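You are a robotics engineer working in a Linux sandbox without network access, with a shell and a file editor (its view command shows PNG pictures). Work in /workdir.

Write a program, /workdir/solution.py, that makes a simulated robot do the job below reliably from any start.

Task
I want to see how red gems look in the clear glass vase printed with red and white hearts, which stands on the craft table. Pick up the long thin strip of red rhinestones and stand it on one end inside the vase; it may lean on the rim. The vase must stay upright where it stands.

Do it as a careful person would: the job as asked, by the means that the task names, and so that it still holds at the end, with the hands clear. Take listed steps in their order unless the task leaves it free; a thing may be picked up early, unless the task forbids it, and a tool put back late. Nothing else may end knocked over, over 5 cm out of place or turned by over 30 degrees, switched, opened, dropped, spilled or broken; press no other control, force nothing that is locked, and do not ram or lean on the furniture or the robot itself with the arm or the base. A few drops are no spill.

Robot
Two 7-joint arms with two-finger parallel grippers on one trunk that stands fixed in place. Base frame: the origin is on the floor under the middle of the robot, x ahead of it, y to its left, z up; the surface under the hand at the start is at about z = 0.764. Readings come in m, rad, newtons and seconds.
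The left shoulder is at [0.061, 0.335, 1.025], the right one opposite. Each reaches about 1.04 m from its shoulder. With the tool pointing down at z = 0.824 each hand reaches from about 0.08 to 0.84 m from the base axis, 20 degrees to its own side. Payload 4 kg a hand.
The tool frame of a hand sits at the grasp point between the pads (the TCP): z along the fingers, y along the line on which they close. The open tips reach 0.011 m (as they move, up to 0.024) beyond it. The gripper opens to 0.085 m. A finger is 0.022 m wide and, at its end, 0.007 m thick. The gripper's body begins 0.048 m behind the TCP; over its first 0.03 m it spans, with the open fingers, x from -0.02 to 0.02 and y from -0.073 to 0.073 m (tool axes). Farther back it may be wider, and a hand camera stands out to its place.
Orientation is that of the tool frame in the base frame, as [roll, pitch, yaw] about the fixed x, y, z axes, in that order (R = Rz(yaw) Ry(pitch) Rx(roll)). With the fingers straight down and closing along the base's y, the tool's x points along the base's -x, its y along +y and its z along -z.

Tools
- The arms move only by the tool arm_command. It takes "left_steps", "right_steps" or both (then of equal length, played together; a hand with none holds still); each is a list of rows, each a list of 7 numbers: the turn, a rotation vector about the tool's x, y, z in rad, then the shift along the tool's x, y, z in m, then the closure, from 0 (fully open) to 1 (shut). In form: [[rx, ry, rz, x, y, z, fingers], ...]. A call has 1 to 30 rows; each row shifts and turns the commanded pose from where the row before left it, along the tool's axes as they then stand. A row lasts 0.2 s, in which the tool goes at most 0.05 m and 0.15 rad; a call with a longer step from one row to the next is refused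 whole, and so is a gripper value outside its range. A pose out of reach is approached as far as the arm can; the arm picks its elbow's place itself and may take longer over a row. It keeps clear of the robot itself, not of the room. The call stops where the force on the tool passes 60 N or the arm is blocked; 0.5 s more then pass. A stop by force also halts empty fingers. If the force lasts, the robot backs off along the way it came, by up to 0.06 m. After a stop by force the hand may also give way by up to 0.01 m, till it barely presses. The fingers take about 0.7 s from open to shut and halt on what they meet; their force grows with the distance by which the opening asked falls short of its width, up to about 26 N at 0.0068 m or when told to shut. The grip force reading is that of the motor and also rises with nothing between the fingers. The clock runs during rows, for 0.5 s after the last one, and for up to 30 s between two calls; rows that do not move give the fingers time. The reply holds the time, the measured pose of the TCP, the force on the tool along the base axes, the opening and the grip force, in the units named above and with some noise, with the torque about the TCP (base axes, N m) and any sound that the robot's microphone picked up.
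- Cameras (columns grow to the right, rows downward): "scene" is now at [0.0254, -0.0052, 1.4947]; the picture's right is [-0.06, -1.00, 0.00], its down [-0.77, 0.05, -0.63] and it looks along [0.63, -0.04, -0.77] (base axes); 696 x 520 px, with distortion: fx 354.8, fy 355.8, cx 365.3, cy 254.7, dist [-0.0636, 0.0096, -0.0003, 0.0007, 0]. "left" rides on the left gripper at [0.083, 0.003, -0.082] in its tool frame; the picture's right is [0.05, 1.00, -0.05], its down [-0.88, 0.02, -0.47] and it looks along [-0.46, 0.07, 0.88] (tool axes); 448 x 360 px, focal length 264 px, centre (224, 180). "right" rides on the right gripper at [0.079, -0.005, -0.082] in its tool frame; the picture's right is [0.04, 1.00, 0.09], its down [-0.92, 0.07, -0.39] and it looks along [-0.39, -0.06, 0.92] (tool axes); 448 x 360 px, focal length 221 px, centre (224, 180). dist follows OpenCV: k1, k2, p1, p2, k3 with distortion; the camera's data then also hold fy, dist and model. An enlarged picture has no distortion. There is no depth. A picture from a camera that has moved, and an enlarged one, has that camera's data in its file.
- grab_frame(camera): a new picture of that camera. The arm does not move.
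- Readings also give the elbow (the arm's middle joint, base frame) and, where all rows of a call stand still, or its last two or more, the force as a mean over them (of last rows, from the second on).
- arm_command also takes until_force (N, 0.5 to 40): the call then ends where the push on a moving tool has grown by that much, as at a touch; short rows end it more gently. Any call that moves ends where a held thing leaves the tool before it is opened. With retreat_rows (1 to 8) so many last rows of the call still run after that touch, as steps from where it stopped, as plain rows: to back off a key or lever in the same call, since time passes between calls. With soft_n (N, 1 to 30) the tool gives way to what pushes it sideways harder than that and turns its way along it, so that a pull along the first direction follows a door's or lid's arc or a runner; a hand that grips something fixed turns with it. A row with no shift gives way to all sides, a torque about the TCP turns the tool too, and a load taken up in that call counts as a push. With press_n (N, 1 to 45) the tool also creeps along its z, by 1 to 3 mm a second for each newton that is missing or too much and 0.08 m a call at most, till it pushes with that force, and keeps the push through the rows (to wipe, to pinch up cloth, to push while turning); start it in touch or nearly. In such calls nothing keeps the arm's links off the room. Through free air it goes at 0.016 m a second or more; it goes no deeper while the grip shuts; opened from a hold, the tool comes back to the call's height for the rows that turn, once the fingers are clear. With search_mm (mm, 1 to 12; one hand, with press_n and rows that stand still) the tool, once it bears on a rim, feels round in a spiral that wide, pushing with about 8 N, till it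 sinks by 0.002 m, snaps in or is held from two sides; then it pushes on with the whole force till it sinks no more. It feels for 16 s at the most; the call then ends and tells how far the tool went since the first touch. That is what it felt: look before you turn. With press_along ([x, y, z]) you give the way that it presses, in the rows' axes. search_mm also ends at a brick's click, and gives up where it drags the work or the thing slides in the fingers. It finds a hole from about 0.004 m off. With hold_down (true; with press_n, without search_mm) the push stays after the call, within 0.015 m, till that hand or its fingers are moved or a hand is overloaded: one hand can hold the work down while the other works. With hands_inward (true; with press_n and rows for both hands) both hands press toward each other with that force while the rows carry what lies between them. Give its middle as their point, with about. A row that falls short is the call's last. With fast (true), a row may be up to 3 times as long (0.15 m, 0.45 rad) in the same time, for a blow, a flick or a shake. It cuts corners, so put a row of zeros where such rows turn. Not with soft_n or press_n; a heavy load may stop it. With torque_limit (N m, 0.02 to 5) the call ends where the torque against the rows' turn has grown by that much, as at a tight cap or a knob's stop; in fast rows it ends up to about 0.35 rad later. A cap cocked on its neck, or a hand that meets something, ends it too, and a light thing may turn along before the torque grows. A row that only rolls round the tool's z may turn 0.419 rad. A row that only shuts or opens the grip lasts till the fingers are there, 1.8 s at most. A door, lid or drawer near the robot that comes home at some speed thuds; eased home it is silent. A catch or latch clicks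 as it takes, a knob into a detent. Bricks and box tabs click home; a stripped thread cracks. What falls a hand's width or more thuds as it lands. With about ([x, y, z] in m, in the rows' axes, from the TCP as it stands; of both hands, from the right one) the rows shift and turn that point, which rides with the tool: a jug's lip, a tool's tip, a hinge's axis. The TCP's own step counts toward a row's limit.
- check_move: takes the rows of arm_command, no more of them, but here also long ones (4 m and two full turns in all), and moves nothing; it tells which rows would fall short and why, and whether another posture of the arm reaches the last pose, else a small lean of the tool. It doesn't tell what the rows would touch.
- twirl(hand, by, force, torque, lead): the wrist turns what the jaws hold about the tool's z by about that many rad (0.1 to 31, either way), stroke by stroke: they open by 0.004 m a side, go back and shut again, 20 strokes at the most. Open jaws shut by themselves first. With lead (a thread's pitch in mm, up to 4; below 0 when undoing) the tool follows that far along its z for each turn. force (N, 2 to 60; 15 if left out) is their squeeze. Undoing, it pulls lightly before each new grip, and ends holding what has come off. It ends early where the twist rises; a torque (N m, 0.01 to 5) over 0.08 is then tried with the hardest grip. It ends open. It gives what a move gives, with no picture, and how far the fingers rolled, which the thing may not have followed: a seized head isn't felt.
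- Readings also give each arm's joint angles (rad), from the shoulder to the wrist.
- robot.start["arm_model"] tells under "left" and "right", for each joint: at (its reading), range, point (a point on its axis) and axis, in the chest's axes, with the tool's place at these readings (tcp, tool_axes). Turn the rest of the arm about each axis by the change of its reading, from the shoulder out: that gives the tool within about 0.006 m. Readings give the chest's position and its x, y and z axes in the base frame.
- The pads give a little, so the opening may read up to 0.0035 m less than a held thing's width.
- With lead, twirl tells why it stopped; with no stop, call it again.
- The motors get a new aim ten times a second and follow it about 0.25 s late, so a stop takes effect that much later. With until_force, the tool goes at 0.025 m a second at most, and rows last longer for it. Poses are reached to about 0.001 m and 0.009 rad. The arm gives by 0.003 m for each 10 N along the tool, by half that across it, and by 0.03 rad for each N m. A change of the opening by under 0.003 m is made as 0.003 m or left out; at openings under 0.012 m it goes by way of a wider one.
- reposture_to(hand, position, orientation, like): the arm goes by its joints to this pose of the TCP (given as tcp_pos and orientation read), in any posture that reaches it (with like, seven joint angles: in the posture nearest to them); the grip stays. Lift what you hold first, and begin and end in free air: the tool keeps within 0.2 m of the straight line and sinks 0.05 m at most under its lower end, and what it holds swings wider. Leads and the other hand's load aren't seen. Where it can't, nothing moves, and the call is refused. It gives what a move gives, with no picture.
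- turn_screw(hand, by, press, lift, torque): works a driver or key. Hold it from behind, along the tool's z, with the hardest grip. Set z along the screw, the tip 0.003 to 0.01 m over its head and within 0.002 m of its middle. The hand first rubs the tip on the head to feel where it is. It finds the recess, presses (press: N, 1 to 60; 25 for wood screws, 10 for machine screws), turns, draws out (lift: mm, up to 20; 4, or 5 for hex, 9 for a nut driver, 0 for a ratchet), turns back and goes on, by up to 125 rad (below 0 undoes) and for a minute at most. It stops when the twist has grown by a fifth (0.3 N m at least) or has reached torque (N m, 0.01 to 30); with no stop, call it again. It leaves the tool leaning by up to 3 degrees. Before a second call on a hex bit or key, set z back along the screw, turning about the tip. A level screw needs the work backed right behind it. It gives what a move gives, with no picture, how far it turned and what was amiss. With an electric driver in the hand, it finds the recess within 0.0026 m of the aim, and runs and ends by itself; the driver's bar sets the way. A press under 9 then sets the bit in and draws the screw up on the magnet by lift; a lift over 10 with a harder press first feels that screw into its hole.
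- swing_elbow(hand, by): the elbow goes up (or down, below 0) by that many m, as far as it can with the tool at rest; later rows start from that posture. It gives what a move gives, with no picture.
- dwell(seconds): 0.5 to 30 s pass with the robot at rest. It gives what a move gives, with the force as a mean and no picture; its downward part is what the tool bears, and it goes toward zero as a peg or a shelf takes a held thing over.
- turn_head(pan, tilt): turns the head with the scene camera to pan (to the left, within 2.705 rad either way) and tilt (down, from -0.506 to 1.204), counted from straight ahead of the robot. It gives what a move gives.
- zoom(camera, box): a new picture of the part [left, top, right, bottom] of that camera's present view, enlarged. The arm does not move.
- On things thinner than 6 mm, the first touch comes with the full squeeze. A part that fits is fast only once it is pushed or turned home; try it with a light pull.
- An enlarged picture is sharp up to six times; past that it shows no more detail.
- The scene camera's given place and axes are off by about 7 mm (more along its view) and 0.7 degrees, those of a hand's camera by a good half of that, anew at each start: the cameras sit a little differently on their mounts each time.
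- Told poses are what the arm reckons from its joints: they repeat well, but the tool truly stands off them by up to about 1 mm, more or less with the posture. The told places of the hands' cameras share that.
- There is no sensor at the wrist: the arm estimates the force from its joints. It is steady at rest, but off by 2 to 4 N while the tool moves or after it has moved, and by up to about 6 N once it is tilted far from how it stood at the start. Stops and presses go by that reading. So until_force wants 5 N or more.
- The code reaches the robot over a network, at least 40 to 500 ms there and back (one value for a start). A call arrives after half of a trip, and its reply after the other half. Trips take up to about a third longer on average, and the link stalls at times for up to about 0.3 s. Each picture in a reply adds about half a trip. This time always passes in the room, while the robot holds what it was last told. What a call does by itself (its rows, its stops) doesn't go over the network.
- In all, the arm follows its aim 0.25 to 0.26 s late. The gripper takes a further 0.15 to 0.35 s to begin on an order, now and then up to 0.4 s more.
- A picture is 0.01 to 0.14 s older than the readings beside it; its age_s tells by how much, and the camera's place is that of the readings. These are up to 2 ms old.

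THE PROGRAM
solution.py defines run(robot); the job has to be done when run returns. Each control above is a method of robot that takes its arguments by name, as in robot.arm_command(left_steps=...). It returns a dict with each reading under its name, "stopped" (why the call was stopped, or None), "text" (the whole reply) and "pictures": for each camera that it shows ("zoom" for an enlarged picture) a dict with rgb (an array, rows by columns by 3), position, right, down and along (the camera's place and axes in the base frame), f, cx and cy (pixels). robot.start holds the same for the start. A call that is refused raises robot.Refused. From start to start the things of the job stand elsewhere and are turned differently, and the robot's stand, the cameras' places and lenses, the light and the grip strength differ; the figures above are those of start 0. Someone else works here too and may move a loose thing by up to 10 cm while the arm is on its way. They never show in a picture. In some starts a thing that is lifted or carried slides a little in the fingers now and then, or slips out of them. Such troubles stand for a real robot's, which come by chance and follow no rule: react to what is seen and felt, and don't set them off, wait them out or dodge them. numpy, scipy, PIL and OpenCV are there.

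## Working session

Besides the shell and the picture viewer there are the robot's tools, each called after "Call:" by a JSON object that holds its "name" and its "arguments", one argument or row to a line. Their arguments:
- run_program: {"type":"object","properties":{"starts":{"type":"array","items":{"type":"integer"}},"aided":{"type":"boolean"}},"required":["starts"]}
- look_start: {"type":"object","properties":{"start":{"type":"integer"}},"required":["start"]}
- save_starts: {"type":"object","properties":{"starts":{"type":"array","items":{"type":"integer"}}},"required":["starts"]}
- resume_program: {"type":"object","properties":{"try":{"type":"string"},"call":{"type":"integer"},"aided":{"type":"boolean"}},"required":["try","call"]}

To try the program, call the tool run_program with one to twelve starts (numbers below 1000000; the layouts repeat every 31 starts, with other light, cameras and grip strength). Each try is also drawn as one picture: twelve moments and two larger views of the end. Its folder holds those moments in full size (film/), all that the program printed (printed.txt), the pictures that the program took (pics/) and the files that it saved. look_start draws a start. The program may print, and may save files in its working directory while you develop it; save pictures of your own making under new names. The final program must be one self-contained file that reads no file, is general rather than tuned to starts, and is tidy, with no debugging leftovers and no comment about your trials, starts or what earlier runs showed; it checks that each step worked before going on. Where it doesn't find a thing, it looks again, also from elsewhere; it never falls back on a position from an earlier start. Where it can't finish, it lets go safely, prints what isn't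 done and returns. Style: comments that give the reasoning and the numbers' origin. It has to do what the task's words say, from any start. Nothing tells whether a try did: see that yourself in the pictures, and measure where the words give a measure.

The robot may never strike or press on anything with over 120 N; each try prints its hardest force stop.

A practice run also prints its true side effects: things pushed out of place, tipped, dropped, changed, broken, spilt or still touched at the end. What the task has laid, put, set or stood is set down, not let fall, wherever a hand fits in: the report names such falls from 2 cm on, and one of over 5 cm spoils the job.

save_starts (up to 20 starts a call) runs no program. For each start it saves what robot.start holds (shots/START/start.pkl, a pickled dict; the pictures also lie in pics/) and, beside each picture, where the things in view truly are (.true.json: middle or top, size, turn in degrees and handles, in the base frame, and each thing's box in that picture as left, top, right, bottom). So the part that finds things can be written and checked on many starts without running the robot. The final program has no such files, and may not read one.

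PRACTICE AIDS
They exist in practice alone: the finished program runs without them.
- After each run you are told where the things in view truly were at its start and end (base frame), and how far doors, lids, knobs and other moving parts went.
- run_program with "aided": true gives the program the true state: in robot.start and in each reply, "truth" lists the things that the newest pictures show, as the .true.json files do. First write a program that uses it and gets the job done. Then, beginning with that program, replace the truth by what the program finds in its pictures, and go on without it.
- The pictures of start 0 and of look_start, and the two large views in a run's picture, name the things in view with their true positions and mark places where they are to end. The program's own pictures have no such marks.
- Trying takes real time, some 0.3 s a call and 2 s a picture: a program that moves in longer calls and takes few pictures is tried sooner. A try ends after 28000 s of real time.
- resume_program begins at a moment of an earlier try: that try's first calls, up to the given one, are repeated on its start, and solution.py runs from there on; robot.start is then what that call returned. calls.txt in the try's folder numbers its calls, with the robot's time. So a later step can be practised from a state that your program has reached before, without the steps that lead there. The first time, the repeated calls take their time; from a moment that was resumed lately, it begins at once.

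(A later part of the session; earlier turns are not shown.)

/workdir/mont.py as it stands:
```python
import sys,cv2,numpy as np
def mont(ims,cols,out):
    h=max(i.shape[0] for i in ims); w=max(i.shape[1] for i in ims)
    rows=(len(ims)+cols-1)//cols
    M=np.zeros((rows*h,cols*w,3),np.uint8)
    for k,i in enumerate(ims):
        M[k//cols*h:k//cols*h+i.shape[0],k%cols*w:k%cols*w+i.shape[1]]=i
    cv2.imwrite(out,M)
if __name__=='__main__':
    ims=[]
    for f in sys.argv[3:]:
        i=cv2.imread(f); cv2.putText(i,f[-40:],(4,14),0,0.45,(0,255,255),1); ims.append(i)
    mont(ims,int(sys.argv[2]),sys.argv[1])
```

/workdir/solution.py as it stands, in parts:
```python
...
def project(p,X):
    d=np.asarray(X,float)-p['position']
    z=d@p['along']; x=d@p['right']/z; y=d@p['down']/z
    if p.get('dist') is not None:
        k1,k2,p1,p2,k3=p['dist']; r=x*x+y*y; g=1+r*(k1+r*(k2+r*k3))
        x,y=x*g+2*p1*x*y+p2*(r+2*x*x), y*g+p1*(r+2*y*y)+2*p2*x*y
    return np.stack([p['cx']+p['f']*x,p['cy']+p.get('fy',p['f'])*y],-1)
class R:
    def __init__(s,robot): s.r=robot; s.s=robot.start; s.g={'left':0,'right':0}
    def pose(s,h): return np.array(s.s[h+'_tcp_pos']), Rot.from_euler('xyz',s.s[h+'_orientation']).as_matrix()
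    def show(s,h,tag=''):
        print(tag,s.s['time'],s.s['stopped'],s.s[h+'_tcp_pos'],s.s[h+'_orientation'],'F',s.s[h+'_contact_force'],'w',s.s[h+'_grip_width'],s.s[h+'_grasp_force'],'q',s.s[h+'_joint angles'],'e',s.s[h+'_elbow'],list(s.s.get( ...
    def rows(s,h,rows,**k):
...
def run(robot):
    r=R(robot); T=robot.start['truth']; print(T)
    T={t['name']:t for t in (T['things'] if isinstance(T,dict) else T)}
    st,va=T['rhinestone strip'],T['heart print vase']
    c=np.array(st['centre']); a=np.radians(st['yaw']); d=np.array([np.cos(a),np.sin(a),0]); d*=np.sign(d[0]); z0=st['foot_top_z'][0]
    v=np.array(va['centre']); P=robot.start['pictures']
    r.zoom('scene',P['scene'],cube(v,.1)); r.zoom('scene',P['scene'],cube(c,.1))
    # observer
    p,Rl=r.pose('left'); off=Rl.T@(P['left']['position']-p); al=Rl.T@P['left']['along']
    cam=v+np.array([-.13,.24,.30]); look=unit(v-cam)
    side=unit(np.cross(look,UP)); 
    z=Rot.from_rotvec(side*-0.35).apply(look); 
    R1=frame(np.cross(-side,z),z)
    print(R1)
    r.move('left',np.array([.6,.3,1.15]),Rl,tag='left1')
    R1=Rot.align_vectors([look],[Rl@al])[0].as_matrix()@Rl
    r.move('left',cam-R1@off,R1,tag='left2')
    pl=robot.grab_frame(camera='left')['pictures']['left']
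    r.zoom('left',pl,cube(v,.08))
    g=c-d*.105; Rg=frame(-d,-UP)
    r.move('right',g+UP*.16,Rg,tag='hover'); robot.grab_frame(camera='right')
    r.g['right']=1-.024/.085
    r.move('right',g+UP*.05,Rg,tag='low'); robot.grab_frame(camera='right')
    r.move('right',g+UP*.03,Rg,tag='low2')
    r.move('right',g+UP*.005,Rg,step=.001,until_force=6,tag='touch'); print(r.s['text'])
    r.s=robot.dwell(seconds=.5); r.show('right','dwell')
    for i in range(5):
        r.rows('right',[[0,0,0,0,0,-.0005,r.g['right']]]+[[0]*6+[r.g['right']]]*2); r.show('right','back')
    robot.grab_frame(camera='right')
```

View /workdir/pics/m0.png

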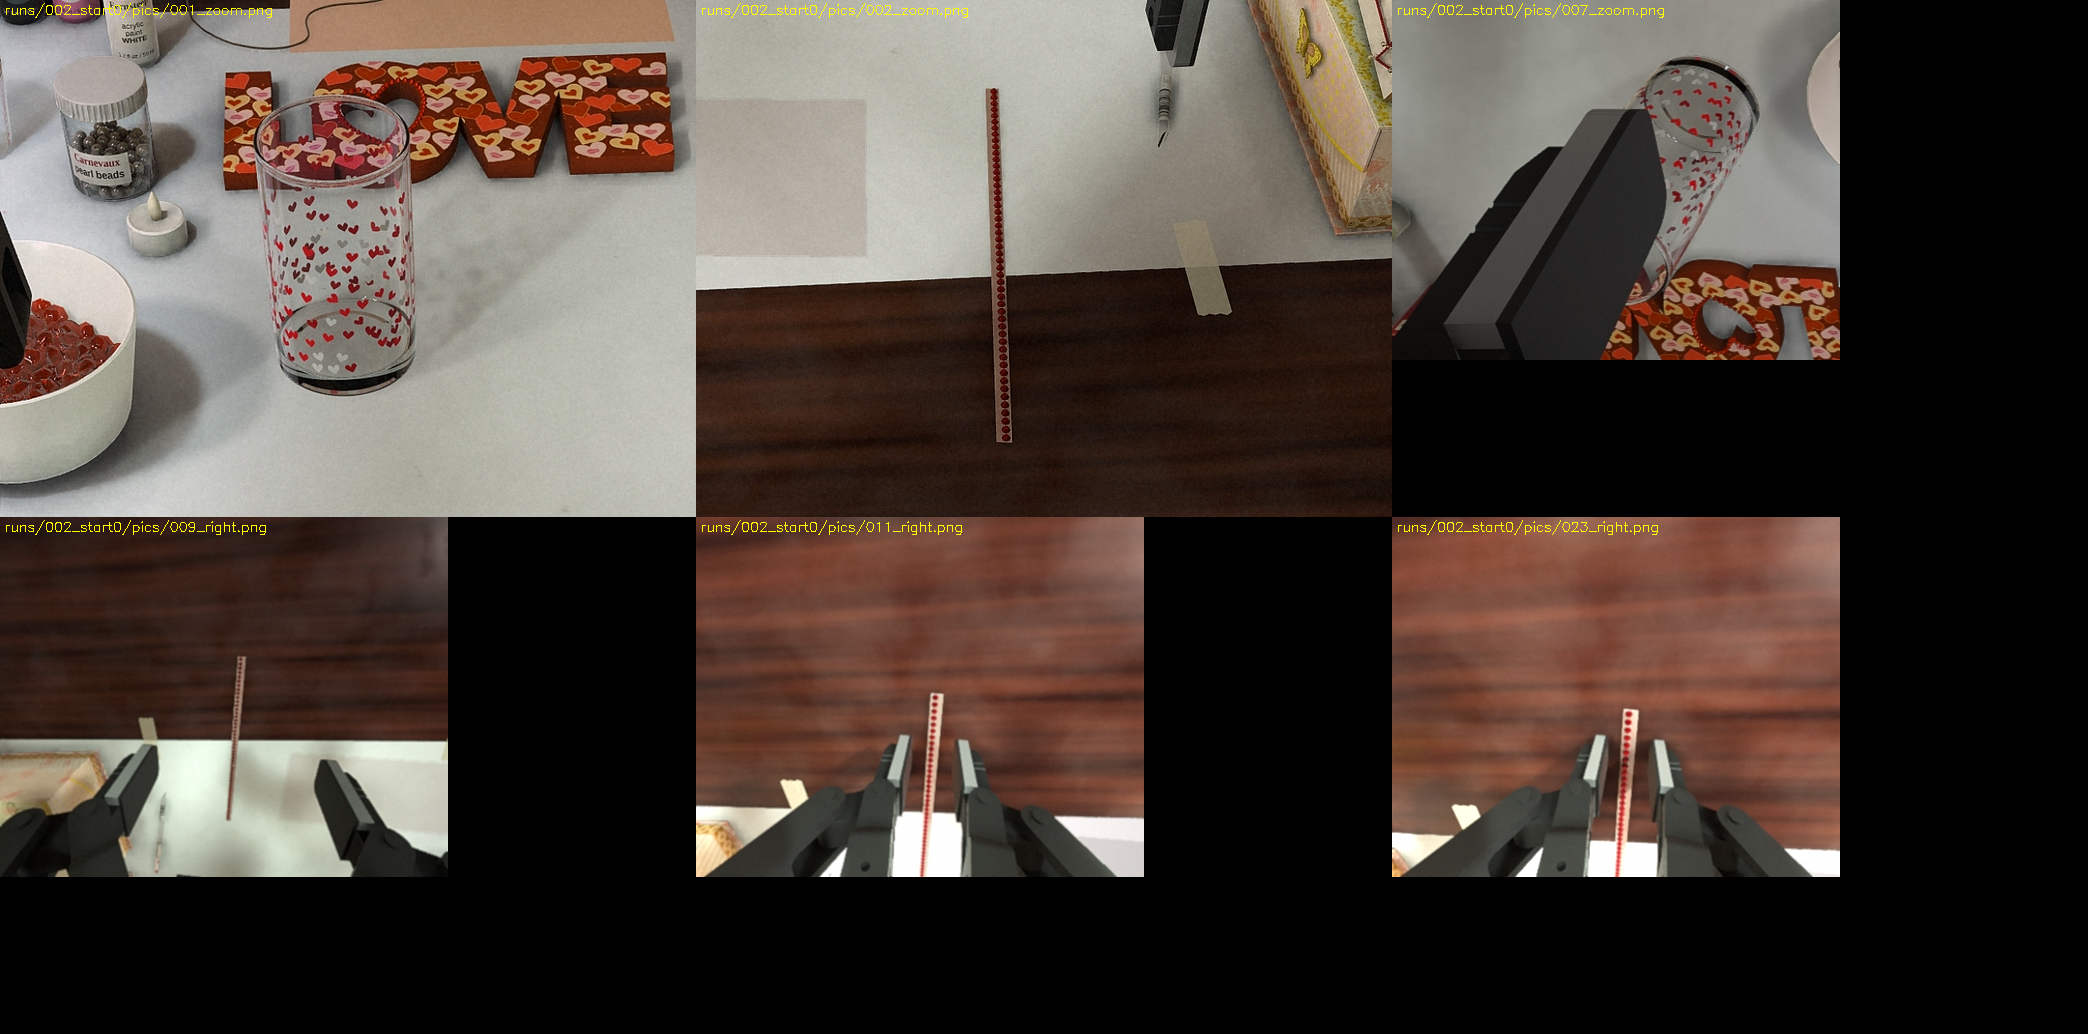

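```bash
cd /workdir; mkdir -p dev; cat > dev/base.py <<'E'
import numpy as np, cv2
from scipy.optimize import least_squares
from scipy.spatial.transform import Rotation as Rot
np.set_printoptions(precision=4, suppress=True, linewidth=160)
UP=np.array([0,0,1.])
def unit(v): v=np.asarray(v,float); return v/np.linalg.norm(v)
def rot(v): return Rot.from_rotvec(v).as_matrix()
def level(v): return unit([v[0],v[1],0])
def project(p,X):
    d=np.asarray(X,float)-p['position']
    z=np.maximum(d@p['along'],1e-3); x=d@p['right']/z; y=d@p['down']/z
    if p.get('dist') is not None:
        k1,k2,p1,p2,k3=p['dist']; r=x*x+y*y; g=1+r*(k1+r*(k2+r*k3))
        x,y=x*g+2*p1*x*y+p2*(r+2*x*x), y*g+p1*(r+2*y*y)+2*p2*x*y
    return np.stack([p['cx']+p['f']*x,p['cy']+p.get('fy',p['f'])*y],-1)
def frame(x,z): x=unit(x); z=unit(z); return np.column_stack([x,np.cross(z,x),z])
class R:
    def __init__(s,robot):
        s.r=robot; s.s=robot.start; s.g={'left':0,'right':0}; s.model=robot.start['arm_model']; s.aim={}
        s.chest=np.array(s.s['chest position']); s.pics=dict(robot.start['pictures'])
    def pose(s,h): return np.array(s.s[h+'_tcp_pos']), Rot.from_euler('xyz',s.s[h+'_orientation']).as_matrix()
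    def cmd(s,h):
        p,Rm=s.pose(h)
        if h in s.aim:
            a,b=s.aim[h]
            if np.linalg.norm(a-p)<.003 and Rot.from_matrix(b.T@Rm).magnitude()<.02: return a,b
        return p,Rm
    def fk(s,h,q):
        m=s.model[h]; p=np.array(m['tcp']); A=np.array(m['tool_axes']).T
        turns=rot(np.array(m['axis'])*(np.array(q)-m['at'])[:,None])
        for T,o in zip(turns[::-1],np.array(m['point'])[::-1]):
            p=o+T@(p-o); A=T@A
        return p+s.chest,A
    def ik(s,h,p,A):
        lo,hi=np.array(s.model[h]['range']).T; lo=lo+.15; hi=hi-.15; lo[6]+=.2; hi[6]-=.2
        def res(q):
            a,B=s.fk(h,q); return np.r_[a-p,.3*Rot.from_matrix(A.T@B).as_rotvec(),.004*q[2],.001*q[4]]
        best=min((least_squares(res,[0,.5,0,1.3,0,q6,q7],bounds=(lo,hi),max_nfev=60) for q6,q7 in ((1,-2.4),(1,0),(1,2.4),(-.7,0))),key=lambda f:f.cost)
        return best.x,np.linalg.norm(best.fun[:6])
    def show(s,h,tag=''):
        print(tag,s.s['time'],s.s['stopped'],s.s[h+'_tcp_pos'],'F',s.s[h+'_contact_force'],'w',s.s[h+'_grip_width'],s.s[h+'_grasp_force'],'q',s.s[h+'_joint angles'],'e',s.s[h+'_elbow'],[l for l in s.s['text'].split('\n') if not l.startswith(('left','right','time','chest','head','stopped'))])
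    def truth(s,o=None):
        o=o or s.s
        for t in o.get('truth',[]):
            if t['name'] in('rhinestone strip','heart print vase'): print('     T',t['name'][:6],t['centre'],t.get('yaw'),t.get('tilt'),t.get('foot_top_z')); s.T[t['name'][0]]=t
    T={}
    def repose(s,h,p,A,tag=''):
        q,e=s.ik(h,p,A); print('ik',q,e)
        s.s=s.r.reposture_to(hand=h,position=p.tolist(),orientation=Rot.from_matrix(A).as_euler('xyz').tolist(),like=q.tolist()); s.aim[h]=(p,A); s.show(h,tag)
    def rows(s,h,rows,**k):
        for i in range(0,len(rows),30):
            s.s=s.r.arm_command(**{h+'_steps':[list(map(float,r)) for r in rows[i:i+30]]},**k)
            if s.s['stopped']: break
    def follow(s,h,path,step=.04,turn=.13,tag='',**k):
        P=[path(t) for t in np.linspace(0,1,21)]
        n=int(np.ceil(20*max(max(np.linalg.norm(b[0]-a[0])/step,Rot.from_matrix(a[1].T@b[1]).magnitude()/turn) for a,b in zip(P,P[1:]))+1e-6))
        P=[path(t) for t in np.linspace(0,1,n+1)]
        rows=[[*Rot.from_matrix(a[1].T@b[1]).as_rotvec(),*(a[1].T@(b[0]-a[0])),s.g[h]] for a,b in zip(P,P[1:])]
        s.rows(h,rows,**k); s.aim[h]=P[-1]
        if s.s['stopped']: del s.aim[h]
        s.show(h,tag); p,Rr=s.pose(h); print('    err',p-P[-1][0],Rot.from_matrix(P[-1][1].T@Rr).as_rotvec())
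    def move(s,h,p1,R1=None,**k):
        p0,R0=s.cmd(h); R1=R0 if R1 is None else R1; w=Rot.from_matrix(R0.T@R1).as_rotvec()
        s.follow(h,lambda t:(p0+t*(p1-p0),R0@rot(w*t)),**k)
    def grip(s,h,w):
        s.g[h]=1-w/.085; s.rows(h,[[0]*6+[s.g[h]]]*2); s.show(h,'grip')
    def grab(s,cam):
        o=s.r.grab_frame(camera=cam); s.pics[cam]=o['pictures'][cam]; s.truth(o); return s.pics[cam]
    def zoom(s,cam,X,k):
        pic=s.pics[cam]; H,W=pic['rgb'].shape[:2]; half=np.array([W,H])/k/2; c=np.clip(project(pic,X),half,[W,H]-half)
        o=s.r.zoom(camera=cam,box=[int(round(v)) for v in (*(c-half),*(c+half))]); s.truth(o); return o['pictures']['zoom']
E
cat > dev/aided.py <<'E'
def run(robot):
    r=R(robot); r.truth(); T=r.T
    def strip():
        st=T['r']; c=np.array(st['centre']); a=np.radians(st['yaw']); d=np.array([np.cos(a),np.sin(a),0]); d*=np.sign(d[0]); return c,d
    z0=T['r']['foot_top_z'][0]
    vase=lambda: np.array([*T['h']['centre'][:2],z0])
    P=robot.start['pictures']
    r.zoom('scene',[.88,-.03,z0+.05],1200/P['scene']['f'])
    p,Rl=r.pose('left'); off=Rl.T@(P['left']['position']-p); al=Rl.T@P['left']['along']
    v=vase(); cam=v+np.array([-.20,.28,.36]); look=unit(v+UP*.13-cam)
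    R1=Rot.align_vectors([look,unit(np.cross(look,UP))],[al,[0,1,0]],weights=[100,1])[0].as_matrix()
    r.repose('left',cam-R1@off,R1,'observer')
    r.grab('left'); r.zoom('left',v+UP*.1,520/P['left']['f'])
    c,d=strip(); g=c-d*.1; Rg=frame(-d,-UP); sh=np.array([.06,-.335,0])
    hv=sh+level(g-sh)*.45; hv[2]=z0+.33
    r.repose('right',hv,Rg,'high'); r.grab('right')
    r.move('right',g+UP*.14,Rg,tag='hover'); r.grab('right')
    c,d=strip(); g=c-d*.1; Rg=frame(-d,-UP)
    r.g['right']=1-.024/.085
    r.move('right',g+UP*.04,Rg,tag='low'); r.grab('right')
    r.move('right',g+UP*.005,Rg,step=.002,until_force=6,tag='touch')
    r.grip('right',0)
    p,A=r.cmd('right')
    r.move('right',p+UP*.06,step=.015,tag='lift'); r.grab('right')
    h=level(vase()-sh)
    p,A=r.cmd('right'); q7=r.s['right_joint angles'][6]
    phi=Rot.from_matrix(A.T@frame(h,-UP)).as_rotvec()[2]; phi=min((phi+k*2*np.pi for k in(-1,0,1)),key=lambda a:abs(q7-a))
    mid=np.array([-.1,0,0]); c0=p+A@mid; c1=np.array([.5,-.1,p[2]])
    r.move('right',p+c1-c0,step=.025,tag='back') if c0[0]>.5 else None
    p,A=r.cmd('right'); c0=p+A@mid
    r.follow('right',lambda t:(c0+t*(c1-c0)-A@rot([0,0,phi*t])@mid,A@rot([0,0,phi*t])),tag='yaw',step=.025); r.grab('right')
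    Rv=frame(UP,h); tip=np.array([-.23,0,.0225])
    r.move('right',vase()-h*.14+UP*.175-Rv@tip,Rv,step=.025,turn=.1,tag='erect')
    r.grab('right'); r.grab('left'); r.grab('scene')
    r.move('right',vase()+UP*.175-Rv@tip,Rv,step=.025,tag='over')
    r.grab('left'); r.zoom('left',vase()+UP*.15,400/P['left']['f']); r.zoom('scene',vase()+UP*.2,1000/P['scene']['f'])
    r.move('right',vase()+UP*.04-Rv@tip,Rv,step=.01,tag='in')
    side=np.cross(UP,h); Rl=rot(-h*.24)@Rv
    r.move('right',vase()-side*.012+UP*.035-Rl@tip,Rl,step=.01,tag='lean')
    p,A=r.cmd('right')
    r.move('right',p-UP*.04,step=.0015,until_force=5,tag='floor'); r.zoom('left',vase()+UP*.15,400/P['left']['f'])
    p,A=r.pose('right'); print('tip above table',(p+A@tip)[2]-z0)
    for w in(.085,): r.grip('right',w)
    r.move('right',p-h*.12,step=.02,tag='away')
    r.zoom('left',vase()+UP*.15,400/P['left']['f']); r.grab('right'); r.zoom('scene',vase()+UP*.15,1200/P['scene']['f'])
    print(robot.check_move(right_steps=[[0,0,0,0,0,.1,0],[0,0,0,0,0,.4,0]]))
E
cat dev/base.py dev/aided.py > solution.py
```

```text
(no output)
```

Call:
{"name": "run_program", "arguments": {
  "starts": [0,3],
  "aided": true
}}

```text
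start 0: the program ran to its end; ended at 58 s after 35 calls; force stops 0; side effects: none; picture: runs/003_start0/film.png
truly, at the start (base frame, m): rhinestone strip middle [0.625, -0.15, 0.765], turned 174.0 degrees; heart print vase middle [0.938, 0.012, 0.837], turned -169.0 degrees; string art plaque middle [0.702, -0.39, 0.917], turned 174.0 degrees
truly, at the end (base frame, m): rhinestone strip middle [0.954, 0.031, 0.893], turned 50.0 degrees; heart print vase middle [0.938, 0.012, 0.837], turned -169.0 degrees; white paper strip middle [0.698, 0.056, 0.764], its own corners [[0.647, 0.198, 0.764], [0.625, -0.076, 0.764], [0.75, -0.086, 0.764], [0.772, 0.188, 0.764]], 100% lying open; gem bowl middle [0.88, 0.198, 0.803], turned -65.0 degrees; teaspoon middle [0.712, 0.235, 0.771], turned 16.0 degrees; white paper sheet middle [0.782, 0.4, 0.764], its own corners [[0.638, 0.502, 0.764], [0.647, 0.287, 0.764], [0.926, 0.299, 0.764], [0.916, 0.514, 0.764]], 100% lying open; paint brush middle [0.796, -0.281, 0.768], turned -13.0 degrees; paint dish middle [0.982, 0.346, 0.777], turned -138.0 degrees; butterfly box flap middle [0.726, -0.345, 0.82], turned to -0.0 degrees (shut 0.0, open 95.0); LED tea light middle [1.06, 0.129, 0.781], turned -138.0 degrees; LED tea light middle [1.074, 0.264, 0.781], turned -46.0 degrees; string art plaque middle [0.702, -0.39, 0.917], turned 174.0 degrees; jar lid middle [1.13, 0.161, 0.83], turned -106.0 degrees; nozzle cap middle [1.072, -0.299, 0.873], turned -96.0 degrees; large wooden heart middle [1.032, 0.435, 0.767], turned -82.0 degrees; pearl bead jar middle [1.13, 0.161, 0.799], turned -106.0 degrees
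truly, parts that move: butterfly box flap turns from 0 (shut) to 95 (open) degrees: -0 at the start, -0 to -0 on the way, -0 at the end; butterfly box lid turns from 0 (shut) to 115 (open) degrees: -0 at the start, -0 to -0 on the way, -0 at the end
': [0.764, 0.909]}, {'name': 'white paper strip', 'centre': [0.698, 0.056, 0.764], 'corners': [[0.772, 0.188, 0.764], [0.647, 0.198, 0.764], [0.625, -0.076, 0.764], [0.75, -0.086, 0.764]], 'top_z': 0.764, 'own_corners': [[0.647, 0.198, 0.764], [0.625, -0.076, 0.764], [0.75, -0.086, 0.764], [0.772, 0.188, 0.764]], 'lies_open': 1.0}, {'name': 'gem bowl', 'centre': [0.88, 0.198, 0.803], 'size': [0.148, 0.144, 0.079], 'yaw': -65.0, 'tilt': 0, 'foot_top_z': [0.764, 0.842]}, {'name': 'teaspoon', 'centre': [0.712, 0.235, 0.771], 'size': [0.14, 0.029, 0.014], 'yaw': 16.0, 'tilt': 0, 'foot_top_z': [0.764, 0.778], 'handles': [[0.693, 0.229, 0.771]]}, {'name': 'white paper sheet', 'centre': [0.782, 0.4, 0.764], 'corners': [[0.926, 0.299, 0.764], [0.916, 0.514, 0.764], [0.638, 0.502, 0.764], [0.647, 0.287, 0.764]], 'top_z': 0.764, 'own_corners': [[0.638, 0.502, 0.764], [0.647, 0.287, 0.764], [0.926, 0.299, 0.764], [0.916, 0.514, 0.764]], 'lies_open': 1.0}, {'name': 'paint brush', 'centre': [0.796, -0.281, 0.768], 'size': [0.197, 0.008, 0.008], 'yaw': -13.0, 'tilt': 1, 'foot_top_z': [0.762, 0.773]}, {'name': 'paint dish', 'centre': [0.982, 0.346, 0.777], 'size': [0.074, 0.072, 0.027], 'yaw': -138.0, 'tilt': 0, 'foot_top_z': [0.764, 0.79]}, {'name': 'butterfly box flap', 'centre': [0.726, -0.345, 0.82], 'handles': [[0.726, -0.344, 0.784]], 'moves': 'turns', 'axis': [1.0, 0.03, 0.0], 'pivot': [0.726, -0.345, 0.848], 'now': -0.0, 'shut_open': [0.0, 95.0]}, {'name': 'LED tea light', 'centre': [1.06, 0.129, 0.781], 'size': [0.037, 0.037, 0.035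], 'yaw': -138.0, 'tilt': 0, 'foot_top_z': [0.764, 0.799]}, {'name': 'LED tea light', 'centre': [1.074, 0.264, 0.781], 'size': [0.037, 0.037, 0.035], 'yaw': -46.0, 'tilt': 0, 'foot_top_z': [0.764, 0.799]}, {'name': 'string art plaque', 'centre': [0.702, -0.39, 0.917], 'size': [0.13, 0.139, 0.015], 'yaw': 174.0, 'tilt': 64, 'foot_top_z': [0.851, 0.982]}, {'name': 'jar lid', 'centre': [1.13, 0.161, 0.83], 'size': [0.058, 0.058, 0.013], 'yaw': -106.0, 'tilt': 0, 'foot_top_z': [0.824, 0.837]}, {'name': 'nozzle cap', 'centre': [1.072, -0.299, 0.873], 'size': [0.027, 0.027, 0.036], 'yaw': -96.0, 'tilt': 0, 'foot_top_z': [0.856, 0.891]}, {'name': 'large wooden heart', 'centre': [1.032, 0.435, 0.767], 'size': [0.1, 0.09, 0.006], 'yaw': -82.0, 'tilt': 0, 'foot_top_z': [0.764, 0.77]}, {'name': 'pearl bead jar', 'centre': [1.13, 0.161, 0.799], 'size': [0.056, 0.056, 0.07], 'yaw': -106.0, 'tilt': 0, 'foot_top_z': [0.764, 0.834]}], 'pictures': {}}

start 3: the program ran to its end; ended at 64 s after 35 calls; force stops 0; side effects: gem strip was dragged, not carried; picture: runs/003_start3/film.png
truly, at the start (base frame, m): rhinestone strip middle [0.673, -0.228, 0.756], turned -1.0 degrees; heart print vase middle [0.86, -0.096, 0.827], turned -102.0 degrees; white paper strip middle [0.733, -0.03, 0.755], its own corners [[0.696, 0.117, 0.755], [0.648, -0.154, 0.755], [0.771, -0.176, 0.755], [0.819, 0.095, 0.755]], 100% lying open
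truly, at the end (base frame, m): rhinestone strip middle [0.602, -0.215, 0.756], turned -1.0 degrees; heart print vase middle [0.86, -0.096, 0.827], turned -102.0 degrees; white paper strip middle [0.733, -0.03, 0.755], its own corners [[0.696, 0.117, 0.755], [0.648, -0.154, 0.755], [0.771, -0.176, 0.755], [0.819, 0.095, 0.755]], 100% lying open; teaspoon middle [0.788, 0.156, 0.762], turned -18.0 degrees; gem bowl middle [0.932, 0.085, 0.794], turned -96.0 degrees; white paper sheet middle [0.849, 0.305, 0.755], its own corners [[0.716, 0.42, 0.755], [0.704, 0.205, 0.755], [0.983, 0.19, 0.755], [0.994, 0.406, 0.755]], 100% lying open; paint brush middle [0.829, -0.371, 0.759], turned -3.0 degrees; butterfly box flap middle [0.765, -0.434, 0.81], turned to -0.0 degrees (shut 0.0, open 95.0); string art plaque middle [0.726, -0.468, 0.91], turned 154.0 degrees; LED tea light middle [1.039, 0.01, 0.772], turned -66.0 degrees; butterfly box lid middle [0.74, -0.504, 0.84], turned to -0.0 degrees (shut 0.0, open 115.0); jar lid middle [1.123, 0.005, 0.821], turned -59.0 degrees
truly, parts that move: butterfly box flap turns from 0 (shut) to 95 (open) degrees: -0 at the start, -0 to -0 on the way, -0 at the end; butterfly box lid turns from 0 (shut) to 115 (open) degrees: -0 at the start, -0 to -0 on the way, -0 at the end; easel strut turns from 0 (shut) to 45 (open) degrees: 45.2 at the start, 45.2 to 45.2 on the way, 45.2 at the end
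lear posture reaches the last pose from here)', 'right hand would fall short': 'row 2 (row 2: joint 4 at its end (1 is at the shoulder); short by 0.15 m and 0.0 rad; no clear posture reaches the last pose from here)', 'truth': [{'name': 'rhinestone strip', 'centre': [0.602, -0.215, 0.756], 'size': [0.26, 0.008, 0.003], 'yaw': -1.0, 'tilt': 0, 'foot_top_z': [0.754, 0.757]}, {'name': 'heart print vase', 'centre': [0.86, -0.096, 0.827], 'size': [0.085, 0.085, 0.146], 'yaw': -102.0, 'tilt': 0, 'foot_top_z': [0.754, 0.9]}, {'name': 'white paper strip', 'centre': [0.733, -0.03, 0.755], 'corners': [[0.819, 0.095, 0.755], [0.696, 0.117, 0.755], [0.648, -0.154, 0.755], [0.771, -0.176, 0.755]], 'top_z': 0.755, 'own_corners': [[0.696, 0.117, 0.755], [0.648, -0.154, 0.755], [0.771, -0.176, 0.755], [0.819, 0.095, 0.755]], 'lies_open': 1.0}, {'name': 'teaspoon', 'centre': [0.788, 0.156, 0.762], 'size': [0.14, 0.029, 0.014], 'yaw': -18.0, 'tilt': 0, 'foot_top_z': [0.754, 0.769], 'handles': [[0.769, 0.162, 0.761]]}, {'name': 'gem bowl', 'centre': [0.932, 0.085, 0.794], 'size': [0.148, 0.144, 0.079], 'yaw': -96.0, 'tilt': 0, 'foot_top_z': [0.754, 0.833]}, {'name': 'white paper sheet', 'centre': [0.849, 0.305, 0.755], 'corners': [[0.983, 0.19, 0.755], [0.994, 0.406, 0.755], [0.716, 0.42, 0.755], [0.704, 0.205, 0.755]], 'top_z': 0.755, 'own_corners': [[0.716, 0.42, 0.755], [0.704, 0.205, 0.755], [0.983, 0.19, 0.755], [0.994, 0.406, 0.755]], 'lies_open': 1.0}, {'name': 'paint brush', 'centre': [0.829, -0.371, 0.759], 'size': [0.197, 0.008, 0.008], 'yaw': -3.0, 'tilt': 1, 'foot_top_z': [0.753, 0.764]}, {'name': 'butterfly box flap', 'centre': [0.765, -0.434, 0.81], 'handles': [[0.765, -0.433, 0.775]], 'moves': 'turns', 'axis': [0.94, -0.33, 0.0], 'pivot': [0.765, -0.434, 0.839], 'now': -0.0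, 'shut_open': [0.0, 95.0]}, {'name': 'string art plaque', 'centre': [0.726, -0.468, 0.91], 'size': [0.135, 0.145, 0.015], 'yaw': 154.0, 'tilt': 64, 'foot_top_z': [0.842, 0.978]}, {'name': 'LED tea light', 'centre': [1.039, 0.01, 0.772], 'size': [0.037, 0.037, 0.035], 'yaw': -66.0, 'tilt': 0, 'foot_top_z': [0.754, 0.789]}, {'name': 'butterfly box lid', 'centre': [0.74, -0.504, 0.84], 'handles': [[0.765, -0.433, 0.84]], 'moves': 'turns', 'axis': [0.94, -0.33, 0.0], 'pivot': [0.716, -0.574, 0.839], 'now': -0.0, 'shut_open': [0.0, 115.0]}, {'name': 'jar lid', 'centre': [1.123, 0.005, 0.821], 'size': [0.058, 0.058, 0.013], 'yaw': -59.0, 'tilt': 0, 'foot_top_z': [0.815, 0.828]}], 'pictures': {}}
```

```bash
cd /workdir; grep -v -e err -e 'T heart' runs/003_start0/printed.txt | cut -c1-330; echo; grep -v -e err -e 'T heart' runs/003_start3/printed.txt | cut -c1-330 | sed -n '7,22p'
```

```text
     T rhines [0.625, -0.15, 0.765] 174.0 0 [0.764, 0.766]
     T rhines [0.625, -0.15, 0.765] 174.0 0 [0.764, 0.766]
ik [-0.25    0.9035  0.0394  1.4381  1.3347 -1.2301 -0.749 ] 7.051062306736653e-06
observer 10.9 None [0.7892, 0.2396, 1.0341] F [-2.7, -2.7, 2.0] w 0.0852 0.0 q [-0.272, 0.902, 0.002, 1.442, 1.349, -1.208, -0.738] e [0.3771, 0.424, 1.285] []
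     T rhines [0.625, -0.15, 0.765] 174.0 0 [0.764, 0.766]
     T rhines [0.625, -0.15, 0.765] 174.0 0 [0.764, 0.766]
ik [ 0.3842  0.3251 -0.      1.3094 -0.0001  1.5071  2.6526] 2.2990038518028821e-10
high 15.0 None [0.4746, -0.161, 1.0941] F [-1.1, 1.4, -0.7] w 0.0852 0.1 q [0.365, 0.326, -0.031, 1.309, 0.01, 1.508, 2.648] e [0.1881, -0.2872, 1.4231] []
     T rhines [0.625, -0.15, 0.765] 174.0 0 [0.764, 0.766]
hover 17.1 None [0.5259, -0.1393, 0.9052] F [-1.7, 1.5, 0.1] w 0.0852 0.1 q [0.37, 0.59, -0.026, 1.515, 0.017, 1.038, 2.641] e [0.2801, -0.25, 1.375] []
     T rhines [0.625, -0.15, 0.765] 174.0 0 [0.764, 0.766]
low 19.2 None [0.5252, -0.1397, 0.8053] F [0.2, 0.7, -0.5] w 0.0244 0.1 q [0.375, 0.733, -0.019, 1.625, 0.023, 0.785, 2.63] e [0.3238, -0.232, 1.337] []
     T rhines [0.625, -0.15, 0.765] 174.0 0 [0.764, 0.766]
touch 22.6 stopped in row 12 (right hand): the force on the tool changed by as much as was asked; the commanded pose now lies on the row's line, as far along as the tool got [0.5262, -0.1392, 0.7877] F [-0.1, 0.8, 1.1] w 0.0244 0.1 q [0.374, 0.766, -0.024, 1.632, 0.028, 0.747, 2.627] e [0.3329, -0.2289, 1.3279] []
grip 24.3 None [0.5262, -0.1391, 0.7882] F [-0.8, 0.9, 2.7] w 0.008 25.5 q [0.374, 0.764, -0.024, 1.632, 0.028, 0.747, 2.625] e [0.3331, -0.229, 1.3289] []
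lift 26.0 None [0.5251, -0.1398, 0.8477] F [0.3, 1.3, -1.1] w 0.008 25.7 q [0.361, 0.667, -0.042, 1.588, 0.037, 0.89, 2.62] e [0.3049, -0.2429, 1.3559] []
     T rhines [0.624, -0.15, 0.825] 174.0 1 [0.823, 0.826]
back 28.2 None [0.3997, -0.09, 0.8485] F [0.4, 0.9, -0.9] w 0.008 25.7 q [0.581, 0.513, -0.049, 1.895, 0.042, 0.733, 2.384] e [0.2359, -0.221, 1.3908] []
yaw 33.2 None [0.5913, -0.0648, 0.8475] F [-0.6, 3.1, 0.3] w 0.008 25.5 q [0.761, 0.902, 0.621, 1.225, -0.518, 1.168, 0.251] e [0.305, -0.106, 1.283] []
     T rhines [0.499, -0.101, 0.825] 21.0 2 [0.823, 0.826]
erect 37.8 None [0.7856, -0.0497, 1.1688] F [1.3, 3.2, -4.5] w 0.008 26.2 q [-0.066, 0.698, -0.684, 1.689, -0.157, -0.754, 0.536] e [0.327, -0.3539, 1.3489] []
     T rhines [0.807, -0.041, 1.069] -142.0 90 [0.939, 1.199]
     T rhines [0.807, -0.041, 1.069] -132.0 90 [0.939, 1.199]
     T rhines [0.807, -0.041, 1.069] -151.0 90 [0.939, 1.199]
over 40.7 None [0.9158, 0.0017, 1.1688] F [1.3, 3.7, -4.8] w 0.008 25.8 q [0.108, 0.948, -0.59, 1.108, -0.218, -0.454, 0.668] e [0.3981, -0.3001, 1.273] []
     T rhines [0.937, 0.01, 1.069] 94.0 90 [0.939, 1.199]
     T rhines [0.937, 0.01, 1.069] 57.0 90 [0.939, 1.199]
     T rhines [0.937, 0.01, 1.069] -173.0 90 [0.939, 1.199]
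in 45.1 None [0.9156, 0.0018, 1.034] F [1.5, 3.1, -2.3] w 0.008 25.6 q [0.087, 1.15, -0.616, 1.192, 0.007, -0.689, 0.55] e [0.4419, -0.303, 1.2] []
lean 46.5 stopped in row 3 (right hand): the held thing left the tool; the commanded pose is now the measured one [0.908, 0.0205, 1.0283] F [2.2, 2.9, -3.4] w 0.0 18.4 q [0.134, 1.15, -0.579, 1.192, -0.024, -0.714, 0.646] e [0.4401, -0.2851, 1.2] []
floor 52.6 None [0.9081, 0.0216, 0.9874] F [1.3, 4.4, -2.0] w 0.0 19.4 q [0.143, 1.22, -0.569, 1.185, 0.024, -0.768, 0.618] e [0.451, -0.28, 1.1731] []
     T rhines [0.954, 0.031, 0.893] 50.0 98 [0.776, 1.009]
tip above table -0.00527278124529329
grip 55.0 None [0.908, 0.0216, 0.9882] F [1.6, 4.1, -2.6] w 0.0852 0.1 q [0.143, 1.218, -0.569, 1.185, 0.024, -0.768, 0.618] e [0.451, -0.28, 1.1731] []
away 56.9 None [0.7966, -0.0216, 0.9872] F [1.4, 4.7, -3.6] w 0.0852 0.0 q [0.047, 1.075, -0.592, 1.688, 0.021, -1.105, 0.607] e [0.4279, -0.319, 1.2279] []
     T rhines [0.954, 0.031, 0.893] 50.0 98 [0.776, 1.009]
     T rhines [0.954, 0.031, 0.893] 50.0 98 [0.776, 1.009]
     T rhines [0.954, 0.031, 0.893] 50.0 98 [0.776, 1.009]
{'stopped': None, 'text': 'right hand would fall short: row 2 (row 2: joint 4 at its end (1 is at the shoulder); short by 0.255 m and 0.0 rad; no clear posture reaches the last pose from here)', 'right hand would fall short': 'row 2 (row 2: joint 4 at its end (1 is at the shoulder); short by 0.255 m and 0.0 rad; no clear posture

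ik [-0.2393  0.406  -0.6825  1.318   0.2527  1.504   2.7043] 0.00013835775733891
high 19.1 None [0.5001, -0.2422, 1.084] F [-1.5, 0.1, 1.2] w 0.0853 0.0 q [-0.236, 0.401, -0.668, 1.319, 0.244, 1.501, 2.714] e [0.2152, -0.3739, 1.414] []
     T rhines [0.673, -0.228, 0.756] -1.0 0 [0.754, 0.757]
hover 21.4 None [0.5732, -0.2254, 0.8963] F [0.3, -1.0, -0.3] w 0.0853 0.1 q [-0.127, 0.719, -0.576, 1.435, 0.412, 1.11, 2.606] e [0.3319, -0.3709, 1.3439] []
     T rhines [0.673, -0.228, 0.756] -1.0 0 [0.754, 0.757]
low 23.5 None [0.5731, -0.2262, 0.7959] F [-1.4, 0.5, -0.1] w 0.0244 0.0 q [-0.098, 0.857, -0.513, 1.536, 0.501, 0.883, 2.536] e [0.3738, -0.3669, 1.303] []
     T rhines [0.602, -0.212, 0.756] -1.0 0 [0.754, 0.757]
touch 27.1 stopped in row 12 (right hand): the force on the tool changed by as much as was asked; the commanded pose now lies on the row's line, as far along as the tool got [0.5737, -0.2255, 0.7805] F [0.5, 0.5, -0.1] w 0.0244 0.0 q [-0.093, 0.881, -0.503, 1.543, 0.515, 0.853, 2.524] e [0.3812, -0.3659, 1.295] []
grip 28.6 None [0.5728, -0.2263, 0.7799] F [-0.7, 1.1, -1.5] w 0.0 26.9 q [-0.093, 0.881, -0.503, 1.546, 0.517, 0.85, 2.524] e [0.3812, -0.3659, 1.295] []
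lift 30.3 None [0.5725, -0.2262, 0.8404] F [-0.9, 1.3, 0.1] w 0.0 27.3 q [-0.122, 0.792, -0.555, 1.504, 0.468, 0.981, 2.56] e [0.3541, -0.3721, 1.323] []
     T rhines [0.602, -0.215, 0.756] -1.0 0 [0.754, 0.757]
back 33.2 None [0.3999, -0.0983, 0.8407] F [-1.0, -1.9, 1.4] w 0.0 27.5 q [0.199, 0.599, -0.574, 1.906, 0.457, 0.771, 2.094] e [0.291, -0.29, 1.3739] []
yaw 38.4 None [0.5971, -0.0714, 0.8404] F [-1.4, 0.6, -1.0] w 0.0 27.6 q [0.545, 0.864, 0.201, 1.206, -0.175, 1.091, -0.045] e [0.3371, -0.169, 1.2969] []
     T rhines [0.602, -0.215, 0.756] -1.0 0 [0.754, 0.757]
erect 42.8 None [0.7042, -0.1427, 1.1598] F [-2.8, 0.3, 1.5] w 0.0 27.4 q [0.347, 0.419, 0.094, 2.075, 0.031, -0.927, -0.056] e [0.2228, -0.2771, 1.409] []
     T rhines [0.602, -0.215, 0.756] -1.0 0 [0.754, 0.757]
```

View /workdir/runs/003_start0/film.png

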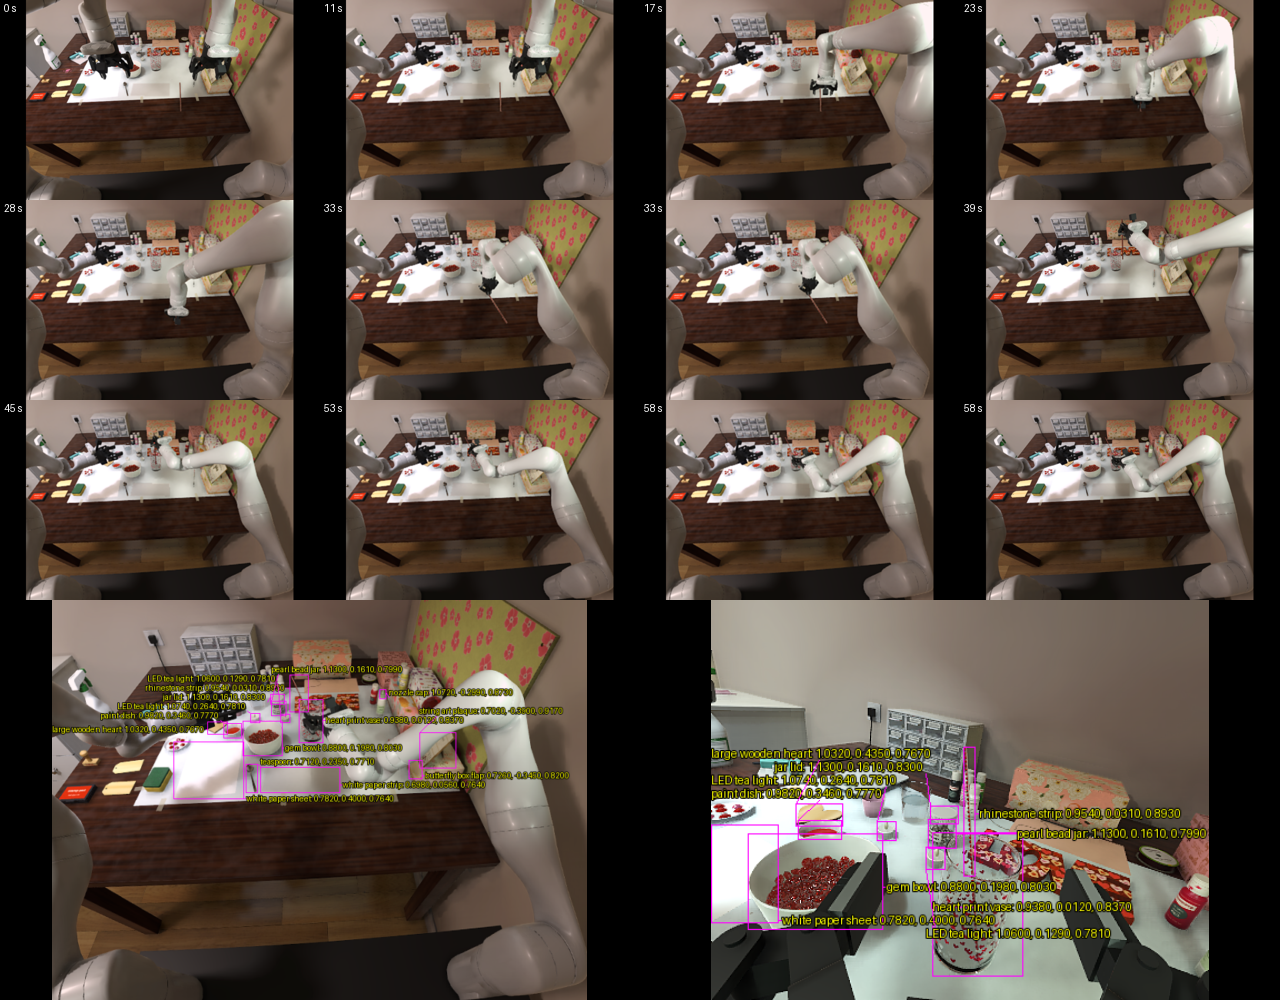

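```bash
cd /workdir; P=runs/003_start0/pics; ls $P/*.png | xargs -n1 basename | tr '\n' ' '; cat runs/003_start0/calls.txt | tr '\n' ';'; python3 - <<'E'
import glob,cv2
from mont import mont
fs=sorted(glob.glob('/workdir/runs/003_start0/pics/*.png'))[3:]
ims=[]
for f in fs:
    i=cv2.imread(f)
    if i.shape[1]!=448: i=cv2.resize(i,(448,335),interpolation=cv2.INTER_AREA)
    cv2.putText(i,f.split('/')[-1],(4,14),0,.5,(0,255,255),1); ims.append(i)
mont([ims[k] for k in (0,1,2,6,7,8,9,11,12,13,14,15)],4,'pics/m0.png')
E
```

```text
000_left.png 000_right.png 000_scene.png 001_zoom.png 004_left.png 005_zoom.png 007_right.png 010_right.png 012_right.png 017_right.png 021_right.png 024_right.png 025_left.png 026_scene.png 028_left.png 029_zoom.png 030_zoom.png 036_zoom.png 039_zoom.png 040_right.png 041_zoom.png 1 0.1 s zoom;2 10.9 s reposture_to;3 11.1 s grab_frame;4 11.4 s zoom;5 15.0 s reposture_to;6 15.2 s grab_frame;7 17.1 s arm_command;8 17.3 s grab_frame;9 19.2 s arm_command;10 19.4 s grab_frame;11 22.6 s arm_command;12 24.3 s arm_command;13 26.0 s arm_command;14 26.2 s grab_frame;15 28.2 s arm_command;16 33.2 s arm_command;17 33.4 s grab_frame;18 37.8 s arm_command;19 38.0 s grab_frame;20 38.3 s grab_frame;21 38.6 s grab_frame;22 40.7 s arm_command;23 40.9 s grab_frame;24 41.2 s zoom;25 41.5 s zoom;26 45.1 s arm_command;27 46.5 s arm_command;28 52.6 s arm_command;29 53.0 s zoom;30 55.0 s arm_command;31 56.9 s arm_command;32 57.1 s zoom;33 57.4 s grab_frame;34 57.8 s zoom;35 58.1 s check_move;
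```

View /workdir/pics/m0.png

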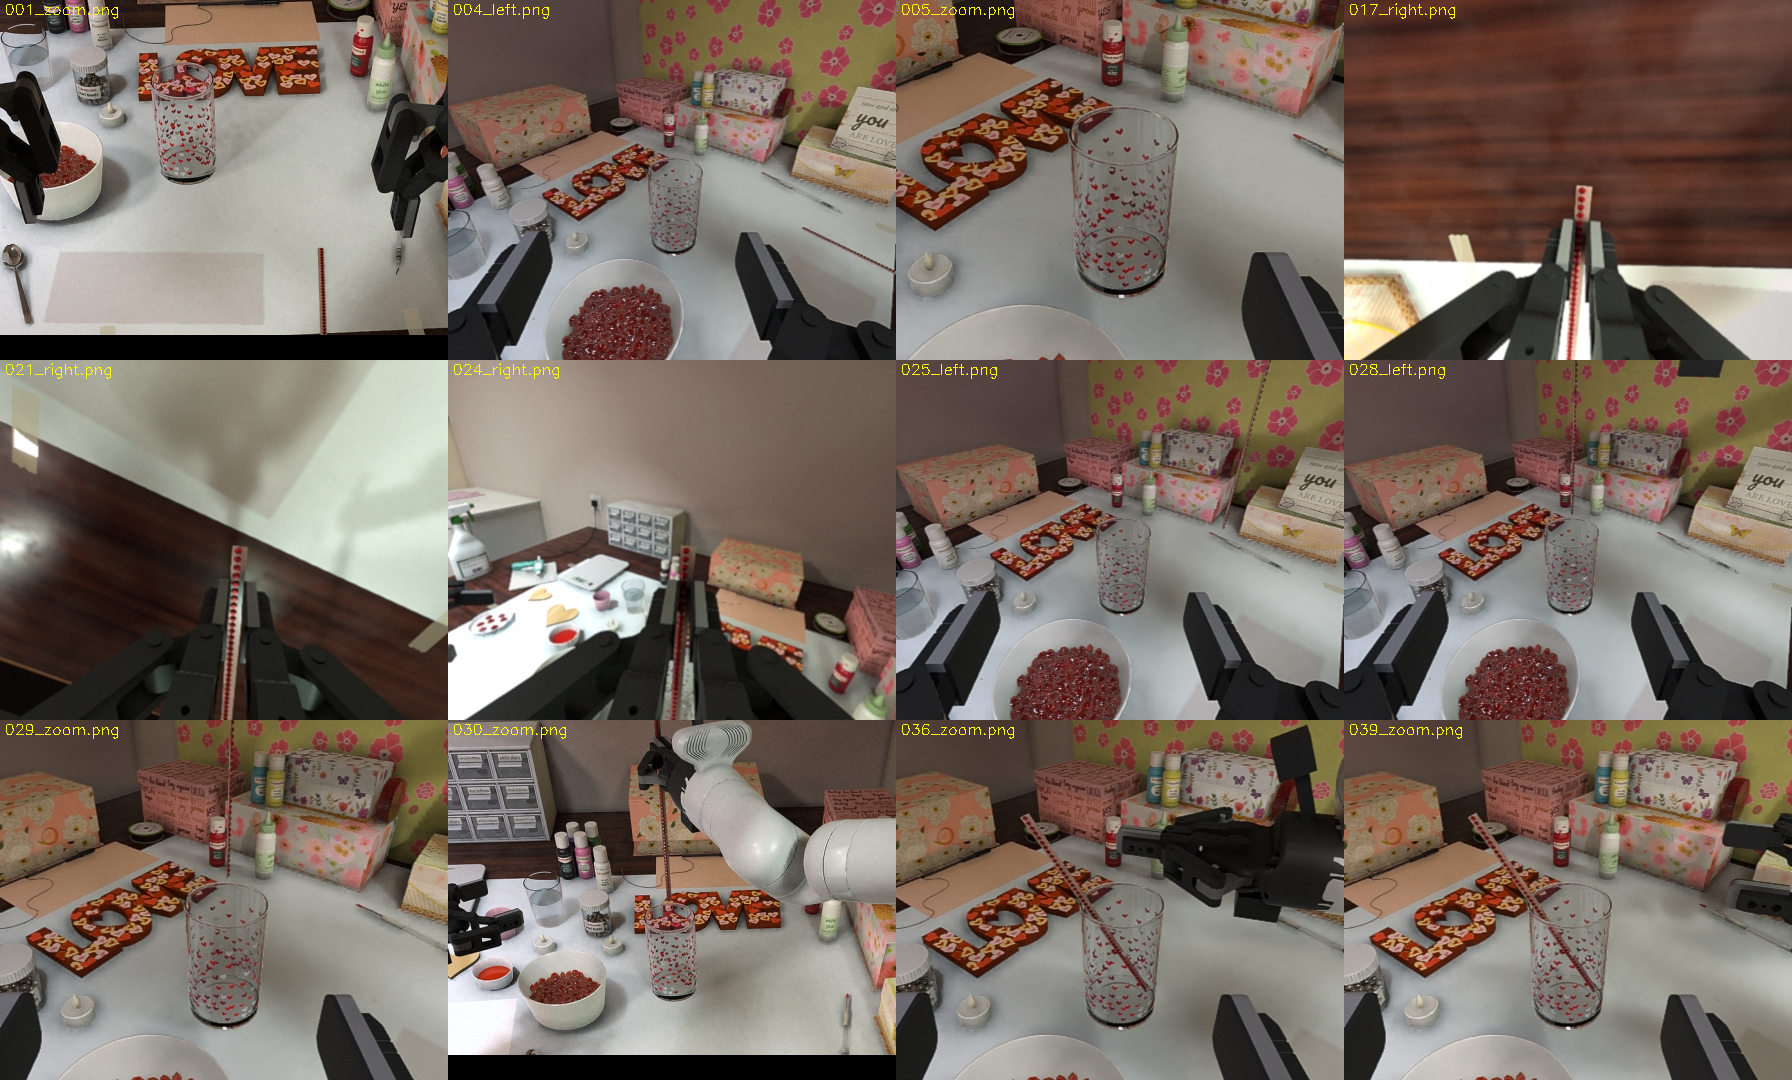

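```bash
cd /workdir; cat > dev/t.py <<'E'
def run(robot):
    robot.start.setdefault('arm_model',None)
    r=R(robot); r.g['right']=1; print(list(robot.start))
    r.grab('right'); r.grab('left')
    def look():
        p,A=r.pose('right'); X=p+A[:,2]*.022
        r.zoom('right',X,5); r.zoom('left',X,6)
        print('in hand',A.T@(np.array(r.T['r']['centre'])-p))
    look()
    for i in range(2):
        r.s=robot.dwell(seconds=15); r.show('right'); look()
E
cat dev/base.py dev/t.py > solution.py
```

```text
(no output)
```

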